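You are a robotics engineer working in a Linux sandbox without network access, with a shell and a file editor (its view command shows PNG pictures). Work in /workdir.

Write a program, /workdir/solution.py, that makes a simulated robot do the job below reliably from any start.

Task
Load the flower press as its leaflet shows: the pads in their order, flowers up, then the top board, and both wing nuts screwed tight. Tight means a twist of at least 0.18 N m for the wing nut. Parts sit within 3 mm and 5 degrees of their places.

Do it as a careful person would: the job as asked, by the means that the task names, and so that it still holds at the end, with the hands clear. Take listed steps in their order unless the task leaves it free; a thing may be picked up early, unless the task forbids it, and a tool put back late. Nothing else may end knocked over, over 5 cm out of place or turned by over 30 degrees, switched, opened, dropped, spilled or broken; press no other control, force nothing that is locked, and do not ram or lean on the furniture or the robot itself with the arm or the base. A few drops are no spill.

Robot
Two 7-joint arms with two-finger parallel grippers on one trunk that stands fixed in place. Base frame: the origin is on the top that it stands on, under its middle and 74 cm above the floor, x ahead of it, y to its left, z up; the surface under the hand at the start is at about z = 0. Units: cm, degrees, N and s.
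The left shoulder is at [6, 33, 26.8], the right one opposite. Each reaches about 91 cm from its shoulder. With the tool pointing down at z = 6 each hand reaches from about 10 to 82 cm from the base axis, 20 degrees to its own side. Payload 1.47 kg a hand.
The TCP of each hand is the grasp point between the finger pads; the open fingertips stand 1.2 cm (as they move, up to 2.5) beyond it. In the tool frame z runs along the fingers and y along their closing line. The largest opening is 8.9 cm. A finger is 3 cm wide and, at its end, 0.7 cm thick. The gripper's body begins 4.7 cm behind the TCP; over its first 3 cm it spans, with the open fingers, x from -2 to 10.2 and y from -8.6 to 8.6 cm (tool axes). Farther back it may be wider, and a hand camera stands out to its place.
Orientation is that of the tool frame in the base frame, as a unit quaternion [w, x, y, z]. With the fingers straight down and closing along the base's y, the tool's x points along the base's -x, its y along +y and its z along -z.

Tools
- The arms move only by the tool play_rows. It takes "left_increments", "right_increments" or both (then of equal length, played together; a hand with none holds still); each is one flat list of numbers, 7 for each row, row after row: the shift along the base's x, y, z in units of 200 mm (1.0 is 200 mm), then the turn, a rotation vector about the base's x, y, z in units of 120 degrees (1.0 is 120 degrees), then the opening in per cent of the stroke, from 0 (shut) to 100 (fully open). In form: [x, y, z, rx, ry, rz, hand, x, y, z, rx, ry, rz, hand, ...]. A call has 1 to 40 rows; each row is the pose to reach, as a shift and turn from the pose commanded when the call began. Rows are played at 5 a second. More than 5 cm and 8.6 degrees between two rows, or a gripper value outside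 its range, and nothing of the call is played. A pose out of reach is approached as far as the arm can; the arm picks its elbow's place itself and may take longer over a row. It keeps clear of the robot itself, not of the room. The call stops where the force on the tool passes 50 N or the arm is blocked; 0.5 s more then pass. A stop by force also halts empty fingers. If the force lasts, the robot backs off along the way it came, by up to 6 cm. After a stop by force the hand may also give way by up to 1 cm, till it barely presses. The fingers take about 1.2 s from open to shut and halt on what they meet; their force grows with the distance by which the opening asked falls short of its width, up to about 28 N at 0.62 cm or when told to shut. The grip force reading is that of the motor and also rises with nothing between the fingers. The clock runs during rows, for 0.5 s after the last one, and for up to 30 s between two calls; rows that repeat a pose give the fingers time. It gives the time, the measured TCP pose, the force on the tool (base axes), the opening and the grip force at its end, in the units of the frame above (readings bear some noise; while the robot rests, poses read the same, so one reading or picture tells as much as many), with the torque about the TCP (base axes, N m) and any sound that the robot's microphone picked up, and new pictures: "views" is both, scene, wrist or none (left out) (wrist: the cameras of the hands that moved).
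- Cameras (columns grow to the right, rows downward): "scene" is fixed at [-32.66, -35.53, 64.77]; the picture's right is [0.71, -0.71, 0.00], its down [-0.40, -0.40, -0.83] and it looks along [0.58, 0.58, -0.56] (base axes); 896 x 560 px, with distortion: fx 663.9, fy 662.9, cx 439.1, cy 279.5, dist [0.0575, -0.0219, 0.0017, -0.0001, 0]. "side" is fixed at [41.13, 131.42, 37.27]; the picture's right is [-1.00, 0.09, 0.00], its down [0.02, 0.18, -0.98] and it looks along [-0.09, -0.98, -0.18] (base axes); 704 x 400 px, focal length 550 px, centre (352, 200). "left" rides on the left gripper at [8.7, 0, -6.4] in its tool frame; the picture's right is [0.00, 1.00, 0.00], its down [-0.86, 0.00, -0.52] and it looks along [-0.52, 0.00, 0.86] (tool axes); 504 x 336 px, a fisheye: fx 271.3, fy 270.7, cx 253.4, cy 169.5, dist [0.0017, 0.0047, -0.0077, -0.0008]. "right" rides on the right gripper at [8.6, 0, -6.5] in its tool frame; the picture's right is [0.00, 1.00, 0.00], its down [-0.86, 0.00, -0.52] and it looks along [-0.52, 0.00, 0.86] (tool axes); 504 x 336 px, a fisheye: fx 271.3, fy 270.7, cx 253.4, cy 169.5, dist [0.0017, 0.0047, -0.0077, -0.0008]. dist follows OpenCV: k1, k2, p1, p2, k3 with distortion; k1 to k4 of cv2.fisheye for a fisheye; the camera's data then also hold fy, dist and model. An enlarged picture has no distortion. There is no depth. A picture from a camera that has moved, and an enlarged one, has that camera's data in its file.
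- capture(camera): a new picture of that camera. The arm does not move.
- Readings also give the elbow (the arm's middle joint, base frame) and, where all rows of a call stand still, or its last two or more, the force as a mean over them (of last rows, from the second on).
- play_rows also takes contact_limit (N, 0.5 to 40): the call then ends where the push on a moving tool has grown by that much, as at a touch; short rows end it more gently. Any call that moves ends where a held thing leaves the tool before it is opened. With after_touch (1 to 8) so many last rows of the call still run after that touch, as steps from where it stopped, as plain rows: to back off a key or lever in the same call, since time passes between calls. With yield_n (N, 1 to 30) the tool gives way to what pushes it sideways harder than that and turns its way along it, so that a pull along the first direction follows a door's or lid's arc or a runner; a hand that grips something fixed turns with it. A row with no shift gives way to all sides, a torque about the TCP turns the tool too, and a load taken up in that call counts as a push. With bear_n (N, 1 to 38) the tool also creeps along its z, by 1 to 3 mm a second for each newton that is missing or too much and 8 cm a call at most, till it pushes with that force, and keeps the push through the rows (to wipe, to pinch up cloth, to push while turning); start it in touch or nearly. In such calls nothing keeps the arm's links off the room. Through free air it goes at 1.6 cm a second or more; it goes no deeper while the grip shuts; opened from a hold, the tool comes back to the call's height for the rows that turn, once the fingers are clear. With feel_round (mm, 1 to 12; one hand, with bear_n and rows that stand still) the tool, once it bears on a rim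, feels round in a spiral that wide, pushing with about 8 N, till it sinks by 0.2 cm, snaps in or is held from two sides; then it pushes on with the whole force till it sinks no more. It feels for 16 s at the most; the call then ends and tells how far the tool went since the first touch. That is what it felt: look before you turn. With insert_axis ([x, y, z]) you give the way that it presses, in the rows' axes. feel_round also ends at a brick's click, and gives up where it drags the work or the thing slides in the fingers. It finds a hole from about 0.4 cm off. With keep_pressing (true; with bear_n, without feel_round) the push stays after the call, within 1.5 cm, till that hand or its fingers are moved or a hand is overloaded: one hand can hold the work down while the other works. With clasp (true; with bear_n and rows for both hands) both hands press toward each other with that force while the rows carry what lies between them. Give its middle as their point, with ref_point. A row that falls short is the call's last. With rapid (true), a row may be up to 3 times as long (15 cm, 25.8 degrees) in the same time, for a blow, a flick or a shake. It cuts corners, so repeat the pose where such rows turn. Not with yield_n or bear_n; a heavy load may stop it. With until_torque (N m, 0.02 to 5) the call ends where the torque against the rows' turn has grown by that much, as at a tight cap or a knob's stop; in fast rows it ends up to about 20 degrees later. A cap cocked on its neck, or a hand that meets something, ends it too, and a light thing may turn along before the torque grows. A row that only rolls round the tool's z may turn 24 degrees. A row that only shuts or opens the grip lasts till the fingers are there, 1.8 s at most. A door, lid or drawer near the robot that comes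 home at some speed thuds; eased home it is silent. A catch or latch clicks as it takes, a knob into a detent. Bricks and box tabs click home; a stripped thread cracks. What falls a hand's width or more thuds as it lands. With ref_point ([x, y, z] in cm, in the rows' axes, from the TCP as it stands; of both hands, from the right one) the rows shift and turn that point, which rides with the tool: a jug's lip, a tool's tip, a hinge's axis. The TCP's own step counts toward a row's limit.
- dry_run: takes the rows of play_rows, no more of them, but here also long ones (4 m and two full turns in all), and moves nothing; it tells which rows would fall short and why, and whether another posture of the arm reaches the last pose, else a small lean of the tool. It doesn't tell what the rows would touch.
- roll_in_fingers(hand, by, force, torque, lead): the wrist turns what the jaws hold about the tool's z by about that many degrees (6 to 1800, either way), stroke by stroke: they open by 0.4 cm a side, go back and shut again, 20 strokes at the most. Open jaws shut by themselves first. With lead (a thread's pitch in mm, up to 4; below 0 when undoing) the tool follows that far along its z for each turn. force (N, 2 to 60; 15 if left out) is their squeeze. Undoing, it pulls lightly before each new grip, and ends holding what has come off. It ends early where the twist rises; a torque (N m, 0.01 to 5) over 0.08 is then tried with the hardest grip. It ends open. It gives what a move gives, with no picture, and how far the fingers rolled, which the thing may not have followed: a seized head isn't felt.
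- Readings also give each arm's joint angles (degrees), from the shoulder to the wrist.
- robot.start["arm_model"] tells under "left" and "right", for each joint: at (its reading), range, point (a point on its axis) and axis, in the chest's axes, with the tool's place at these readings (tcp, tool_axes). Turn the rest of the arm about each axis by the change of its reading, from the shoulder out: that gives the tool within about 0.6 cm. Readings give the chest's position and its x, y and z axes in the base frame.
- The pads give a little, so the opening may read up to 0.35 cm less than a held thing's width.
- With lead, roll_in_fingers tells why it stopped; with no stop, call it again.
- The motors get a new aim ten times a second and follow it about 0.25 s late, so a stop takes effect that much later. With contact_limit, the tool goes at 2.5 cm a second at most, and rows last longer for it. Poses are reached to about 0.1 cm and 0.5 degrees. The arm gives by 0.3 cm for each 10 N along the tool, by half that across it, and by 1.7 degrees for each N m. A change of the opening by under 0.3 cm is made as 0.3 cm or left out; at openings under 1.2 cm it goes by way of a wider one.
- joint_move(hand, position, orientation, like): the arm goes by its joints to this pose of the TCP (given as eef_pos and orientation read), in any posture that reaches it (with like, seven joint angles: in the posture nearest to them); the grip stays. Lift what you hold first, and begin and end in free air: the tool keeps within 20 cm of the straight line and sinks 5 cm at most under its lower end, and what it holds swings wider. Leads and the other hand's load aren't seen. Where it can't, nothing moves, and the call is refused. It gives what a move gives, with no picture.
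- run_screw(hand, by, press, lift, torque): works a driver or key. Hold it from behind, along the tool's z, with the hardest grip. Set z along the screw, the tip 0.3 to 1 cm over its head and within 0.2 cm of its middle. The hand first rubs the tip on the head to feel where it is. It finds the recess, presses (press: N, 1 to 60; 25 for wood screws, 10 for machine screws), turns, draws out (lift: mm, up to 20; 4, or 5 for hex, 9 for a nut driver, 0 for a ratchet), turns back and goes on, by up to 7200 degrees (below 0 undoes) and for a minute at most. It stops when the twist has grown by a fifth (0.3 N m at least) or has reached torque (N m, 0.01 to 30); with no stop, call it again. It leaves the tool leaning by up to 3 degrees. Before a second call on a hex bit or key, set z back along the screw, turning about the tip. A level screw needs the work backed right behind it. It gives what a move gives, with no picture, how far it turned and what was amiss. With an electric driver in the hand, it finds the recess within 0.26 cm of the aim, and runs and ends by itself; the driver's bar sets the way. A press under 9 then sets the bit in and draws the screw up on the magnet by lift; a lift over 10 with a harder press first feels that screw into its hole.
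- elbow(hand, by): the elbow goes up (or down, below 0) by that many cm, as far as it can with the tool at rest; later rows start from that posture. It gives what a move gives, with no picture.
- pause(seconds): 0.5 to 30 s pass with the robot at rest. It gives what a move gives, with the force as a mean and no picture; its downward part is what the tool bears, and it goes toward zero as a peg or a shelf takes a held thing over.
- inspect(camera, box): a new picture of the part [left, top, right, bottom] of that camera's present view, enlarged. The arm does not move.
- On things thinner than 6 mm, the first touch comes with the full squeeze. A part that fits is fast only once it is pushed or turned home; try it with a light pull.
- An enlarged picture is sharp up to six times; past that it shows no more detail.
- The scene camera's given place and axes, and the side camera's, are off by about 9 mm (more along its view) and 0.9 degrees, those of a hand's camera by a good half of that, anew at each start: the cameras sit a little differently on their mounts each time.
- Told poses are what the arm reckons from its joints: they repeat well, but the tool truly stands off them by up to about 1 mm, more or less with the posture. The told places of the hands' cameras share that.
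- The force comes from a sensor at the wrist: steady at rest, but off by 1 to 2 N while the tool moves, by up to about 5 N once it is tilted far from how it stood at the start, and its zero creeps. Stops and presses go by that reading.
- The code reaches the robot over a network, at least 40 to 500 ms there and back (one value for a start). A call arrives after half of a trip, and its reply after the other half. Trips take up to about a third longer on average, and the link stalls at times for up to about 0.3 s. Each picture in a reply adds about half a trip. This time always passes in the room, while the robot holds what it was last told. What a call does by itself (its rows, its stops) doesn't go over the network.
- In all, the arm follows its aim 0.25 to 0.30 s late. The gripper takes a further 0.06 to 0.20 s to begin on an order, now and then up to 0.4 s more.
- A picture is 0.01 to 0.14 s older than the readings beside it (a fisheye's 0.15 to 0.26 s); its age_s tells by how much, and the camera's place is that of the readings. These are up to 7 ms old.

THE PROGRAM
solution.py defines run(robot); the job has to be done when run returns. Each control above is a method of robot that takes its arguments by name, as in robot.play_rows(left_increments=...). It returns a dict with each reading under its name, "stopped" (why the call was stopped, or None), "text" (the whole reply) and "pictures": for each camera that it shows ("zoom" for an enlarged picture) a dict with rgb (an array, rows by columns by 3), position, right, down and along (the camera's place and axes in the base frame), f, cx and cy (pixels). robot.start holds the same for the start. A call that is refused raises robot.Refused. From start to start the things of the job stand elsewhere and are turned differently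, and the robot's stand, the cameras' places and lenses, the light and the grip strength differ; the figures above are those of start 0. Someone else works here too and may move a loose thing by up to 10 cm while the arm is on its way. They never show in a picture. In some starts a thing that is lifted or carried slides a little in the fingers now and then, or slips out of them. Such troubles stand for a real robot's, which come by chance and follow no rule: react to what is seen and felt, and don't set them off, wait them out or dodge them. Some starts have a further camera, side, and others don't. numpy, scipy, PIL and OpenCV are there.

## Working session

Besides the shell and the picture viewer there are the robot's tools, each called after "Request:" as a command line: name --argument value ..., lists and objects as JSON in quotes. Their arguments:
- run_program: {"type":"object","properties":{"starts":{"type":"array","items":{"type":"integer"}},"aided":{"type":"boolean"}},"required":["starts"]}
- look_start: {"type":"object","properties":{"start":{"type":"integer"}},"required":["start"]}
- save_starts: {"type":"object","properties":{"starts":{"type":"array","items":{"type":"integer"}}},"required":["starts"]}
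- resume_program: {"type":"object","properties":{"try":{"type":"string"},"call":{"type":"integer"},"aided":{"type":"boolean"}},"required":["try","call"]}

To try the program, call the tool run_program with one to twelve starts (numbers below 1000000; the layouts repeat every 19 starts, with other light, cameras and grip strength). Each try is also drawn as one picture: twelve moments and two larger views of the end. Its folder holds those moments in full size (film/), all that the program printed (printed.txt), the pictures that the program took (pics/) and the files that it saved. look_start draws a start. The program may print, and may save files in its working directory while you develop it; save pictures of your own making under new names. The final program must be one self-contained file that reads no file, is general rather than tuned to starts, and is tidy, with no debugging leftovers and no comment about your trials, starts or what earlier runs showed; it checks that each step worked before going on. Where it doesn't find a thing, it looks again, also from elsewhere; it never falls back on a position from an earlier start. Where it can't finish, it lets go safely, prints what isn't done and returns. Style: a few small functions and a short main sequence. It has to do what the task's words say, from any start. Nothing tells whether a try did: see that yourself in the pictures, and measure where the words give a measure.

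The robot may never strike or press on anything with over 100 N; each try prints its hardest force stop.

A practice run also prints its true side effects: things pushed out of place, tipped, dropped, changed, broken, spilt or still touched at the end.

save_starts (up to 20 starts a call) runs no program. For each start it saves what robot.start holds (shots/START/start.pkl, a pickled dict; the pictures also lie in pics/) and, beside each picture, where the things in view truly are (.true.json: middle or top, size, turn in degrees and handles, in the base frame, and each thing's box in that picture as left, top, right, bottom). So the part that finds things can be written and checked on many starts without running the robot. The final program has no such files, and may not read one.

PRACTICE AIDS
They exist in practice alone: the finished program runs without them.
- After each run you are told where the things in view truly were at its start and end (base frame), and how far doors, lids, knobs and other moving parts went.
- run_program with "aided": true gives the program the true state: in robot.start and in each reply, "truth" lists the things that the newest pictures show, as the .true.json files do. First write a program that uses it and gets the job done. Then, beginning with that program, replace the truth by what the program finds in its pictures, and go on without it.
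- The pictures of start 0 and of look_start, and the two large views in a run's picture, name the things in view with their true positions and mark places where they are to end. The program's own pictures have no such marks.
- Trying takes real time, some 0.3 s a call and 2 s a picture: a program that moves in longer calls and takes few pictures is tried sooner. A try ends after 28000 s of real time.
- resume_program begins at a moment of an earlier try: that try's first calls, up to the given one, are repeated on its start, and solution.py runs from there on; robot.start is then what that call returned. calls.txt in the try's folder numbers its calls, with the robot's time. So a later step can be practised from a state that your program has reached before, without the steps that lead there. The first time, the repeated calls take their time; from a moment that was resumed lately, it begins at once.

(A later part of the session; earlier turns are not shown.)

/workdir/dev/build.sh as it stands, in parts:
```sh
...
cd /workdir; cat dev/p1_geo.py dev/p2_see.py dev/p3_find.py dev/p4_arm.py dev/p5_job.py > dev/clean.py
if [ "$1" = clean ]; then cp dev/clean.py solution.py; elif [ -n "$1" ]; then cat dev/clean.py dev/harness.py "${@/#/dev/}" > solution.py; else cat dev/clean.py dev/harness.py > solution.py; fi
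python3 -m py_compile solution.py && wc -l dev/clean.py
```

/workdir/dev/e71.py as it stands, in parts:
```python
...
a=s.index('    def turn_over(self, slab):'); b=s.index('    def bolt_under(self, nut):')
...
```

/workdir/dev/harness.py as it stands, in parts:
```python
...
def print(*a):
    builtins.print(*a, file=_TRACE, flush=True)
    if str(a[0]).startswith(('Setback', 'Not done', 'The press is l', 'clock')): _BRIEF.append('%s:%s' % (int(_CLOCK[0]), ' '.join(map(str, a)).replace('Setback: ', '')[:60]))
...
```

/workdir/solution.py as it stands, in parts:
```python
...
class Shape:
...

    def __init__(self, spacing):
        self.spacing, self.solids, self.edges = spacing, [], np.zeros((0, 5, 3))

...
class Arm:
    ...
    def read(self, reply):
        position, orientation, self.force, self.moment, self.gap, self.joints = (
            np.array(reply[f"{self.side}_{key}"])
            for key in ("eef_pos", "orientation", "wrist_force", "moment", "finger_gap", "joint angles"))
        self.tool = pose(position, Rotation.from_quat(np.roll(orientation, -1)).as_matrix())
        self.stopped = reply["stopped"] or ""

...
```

View /workdir/runs/060_start128/film.png

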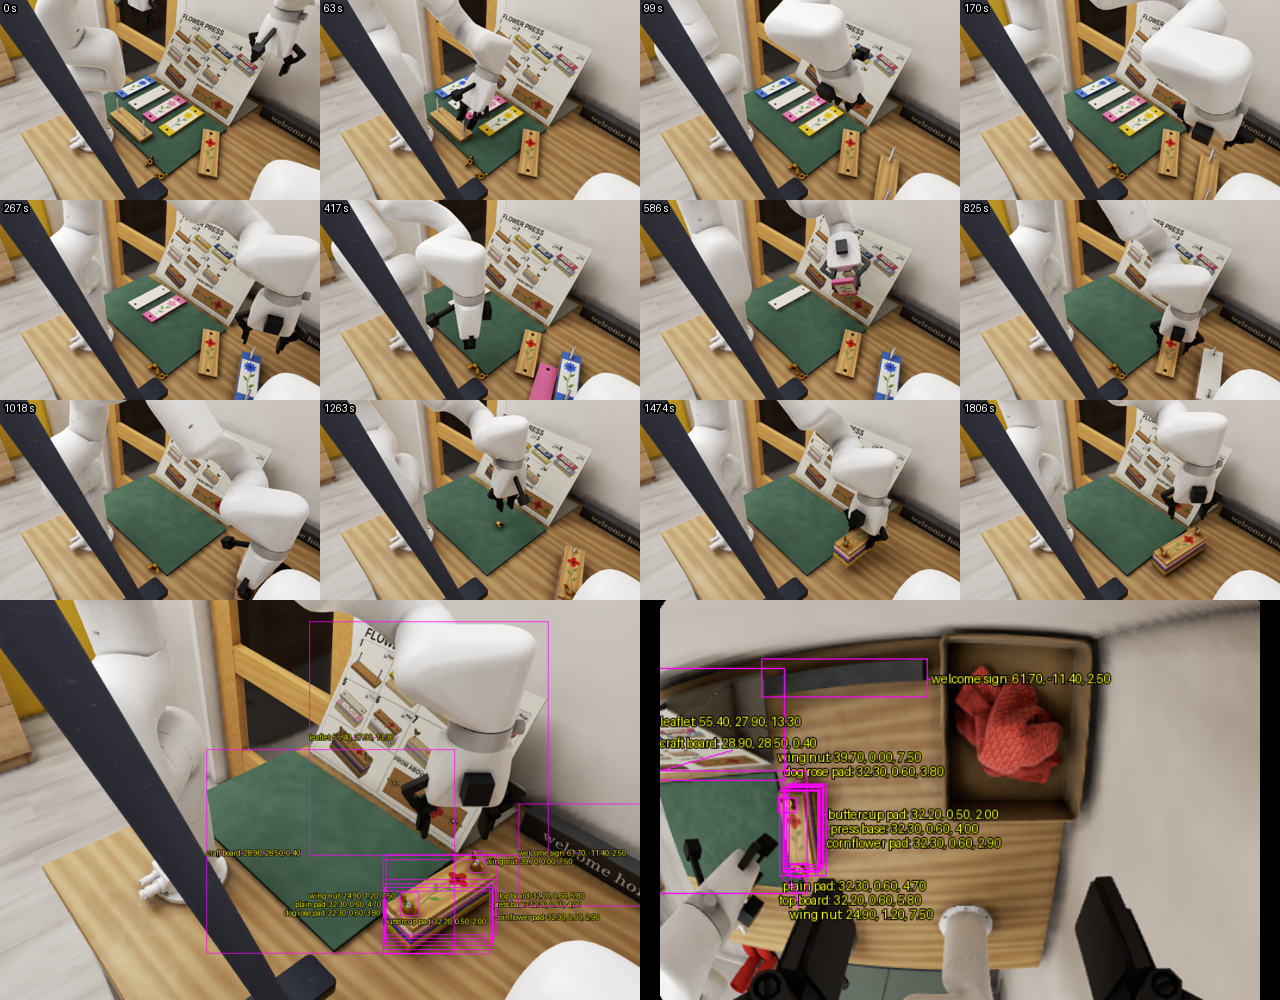

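View /workdir/runs/060_start134/film.png

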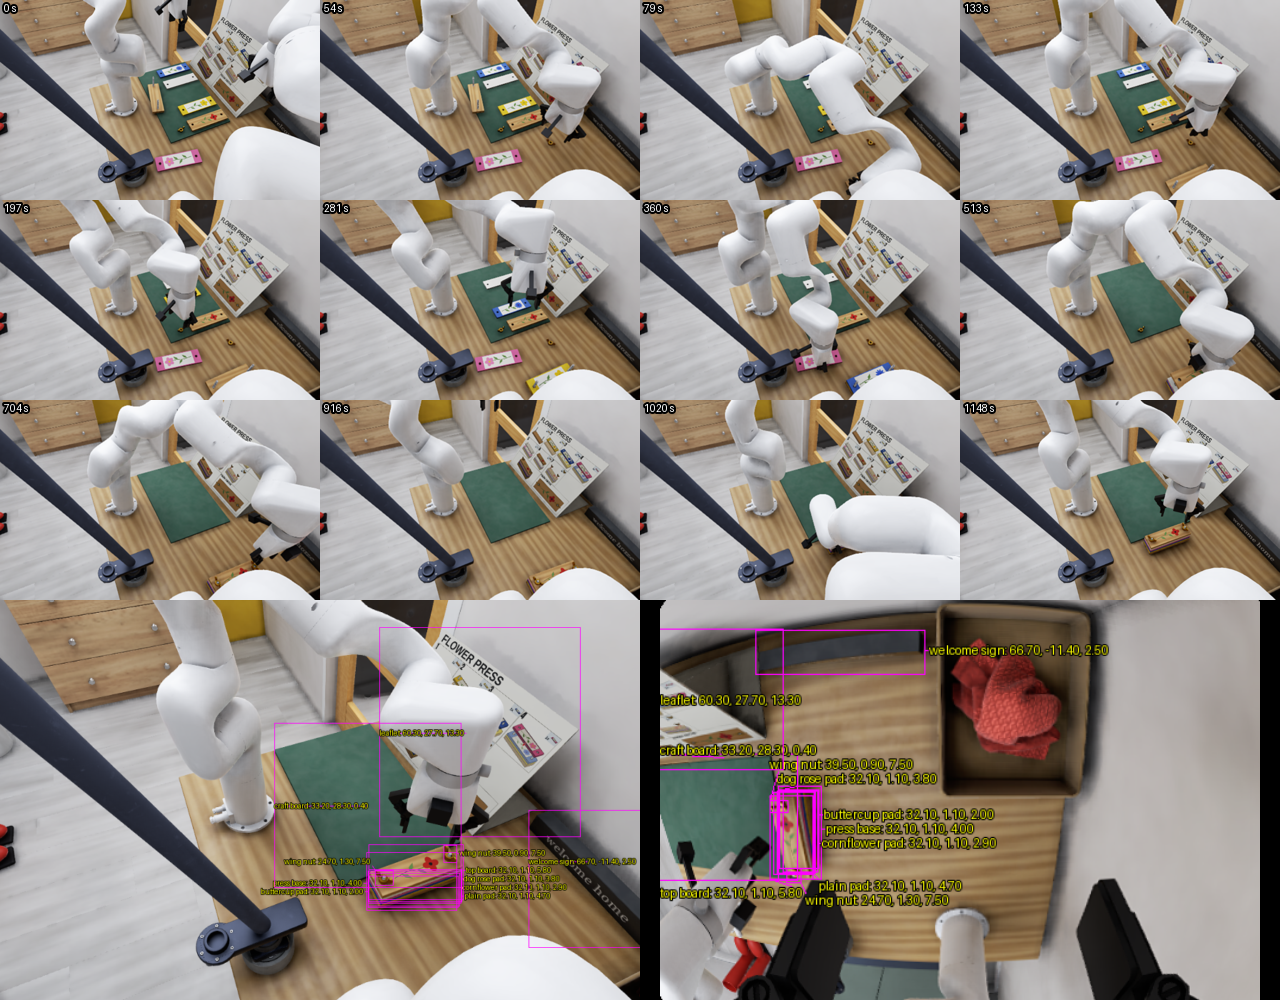

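View /workdir/runs/060_start126/film.png

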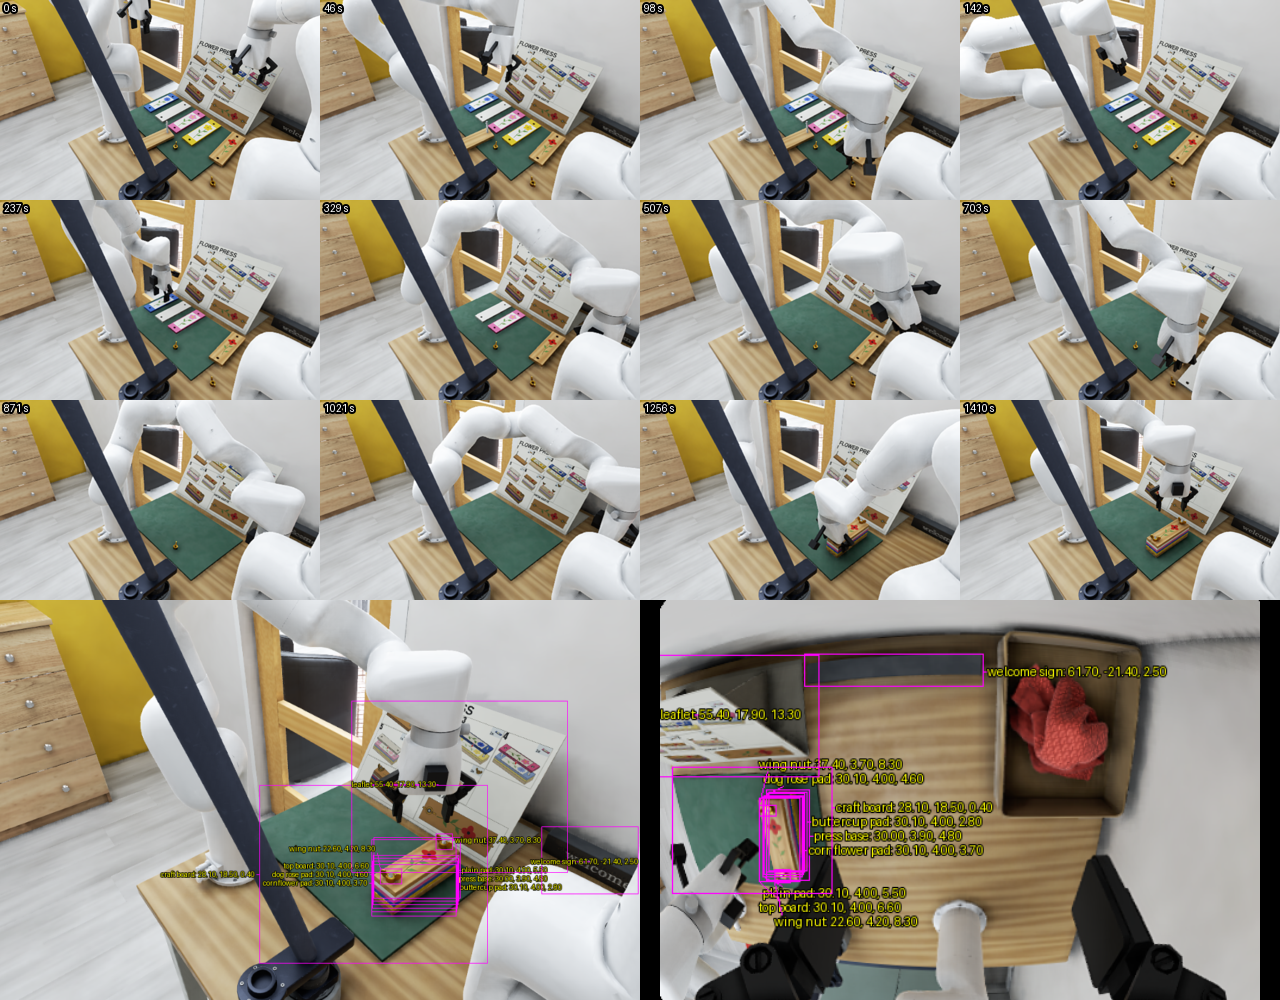

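```bash
cd /workdir; python3 - <<'EOF'
import ast,re
src=open('solution.py').read(); tree=ast.parse(src)
names={n.name for n in ast.walk(tree) if isinstance(n,(ast.FunctionDef,ast.ClassDef))}
names|={t.id for n in tree.body if isinstance(n,ast.Assign) for x in n.targets for t in ast.walk(x) if isinstance(t,ast.Name)}
names|={(a.asname or a.name) for n in tree.body if isinstance(n,(ast.Import,ast.ImportFrom)) for a in n.names}
print('unused:',[n for n in names if len(re.findall(r'\b%s\b'%re.escape(n),src))<2 and n not in('run','__init__')])
print('file/truth use:',re.findall(r'open\(|pickle|truth|np\.load|imread|imwrite',src))
print('prints:',[l.strip() for l in src.split('\n') if 'print(' in l])
print('comments:',[l[l.index('#'):] for l in src.split('\n') if '#' in l and '-----' not in l])
EOF
cat runs/060_start*/printed.txt | sed 's/.*held thing left the tool.*/held thing left the tool/' | sort | uniq -c; grep -l "held thing left" runs/060_start*/printed.txt; cmp solution.py runs/060_start135/solution.py && echo unchanged
```

```text
unused: []
file/truth use: []
prints: ['print("Setback:", trouble)', 'print("Not done: " + ", ".join(label for label, _ in steps) if steps else "The press is loaded and tight.")']
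comments: ['# it rolls freely from wing to wing, so it is taken as midway', "# room for a thing to sink in the fingers without catching on the craft board's edge", '# keeps this elbow from swinging back toward the wall', '# ---- looking', '# ---- moving']
      1 Setback: the fingers missed the buttercup pad
      3 Setback: the hand met something over the dog rose pad
      1 Setback: the press is not to be seen as it should be
     12 The press is loaded and tight.
      8 held thing left the tool
runs/060_start126/printed.txt
runs/060_start128/printed.txt
runs/060_start134/printed.txt
unchanged
```

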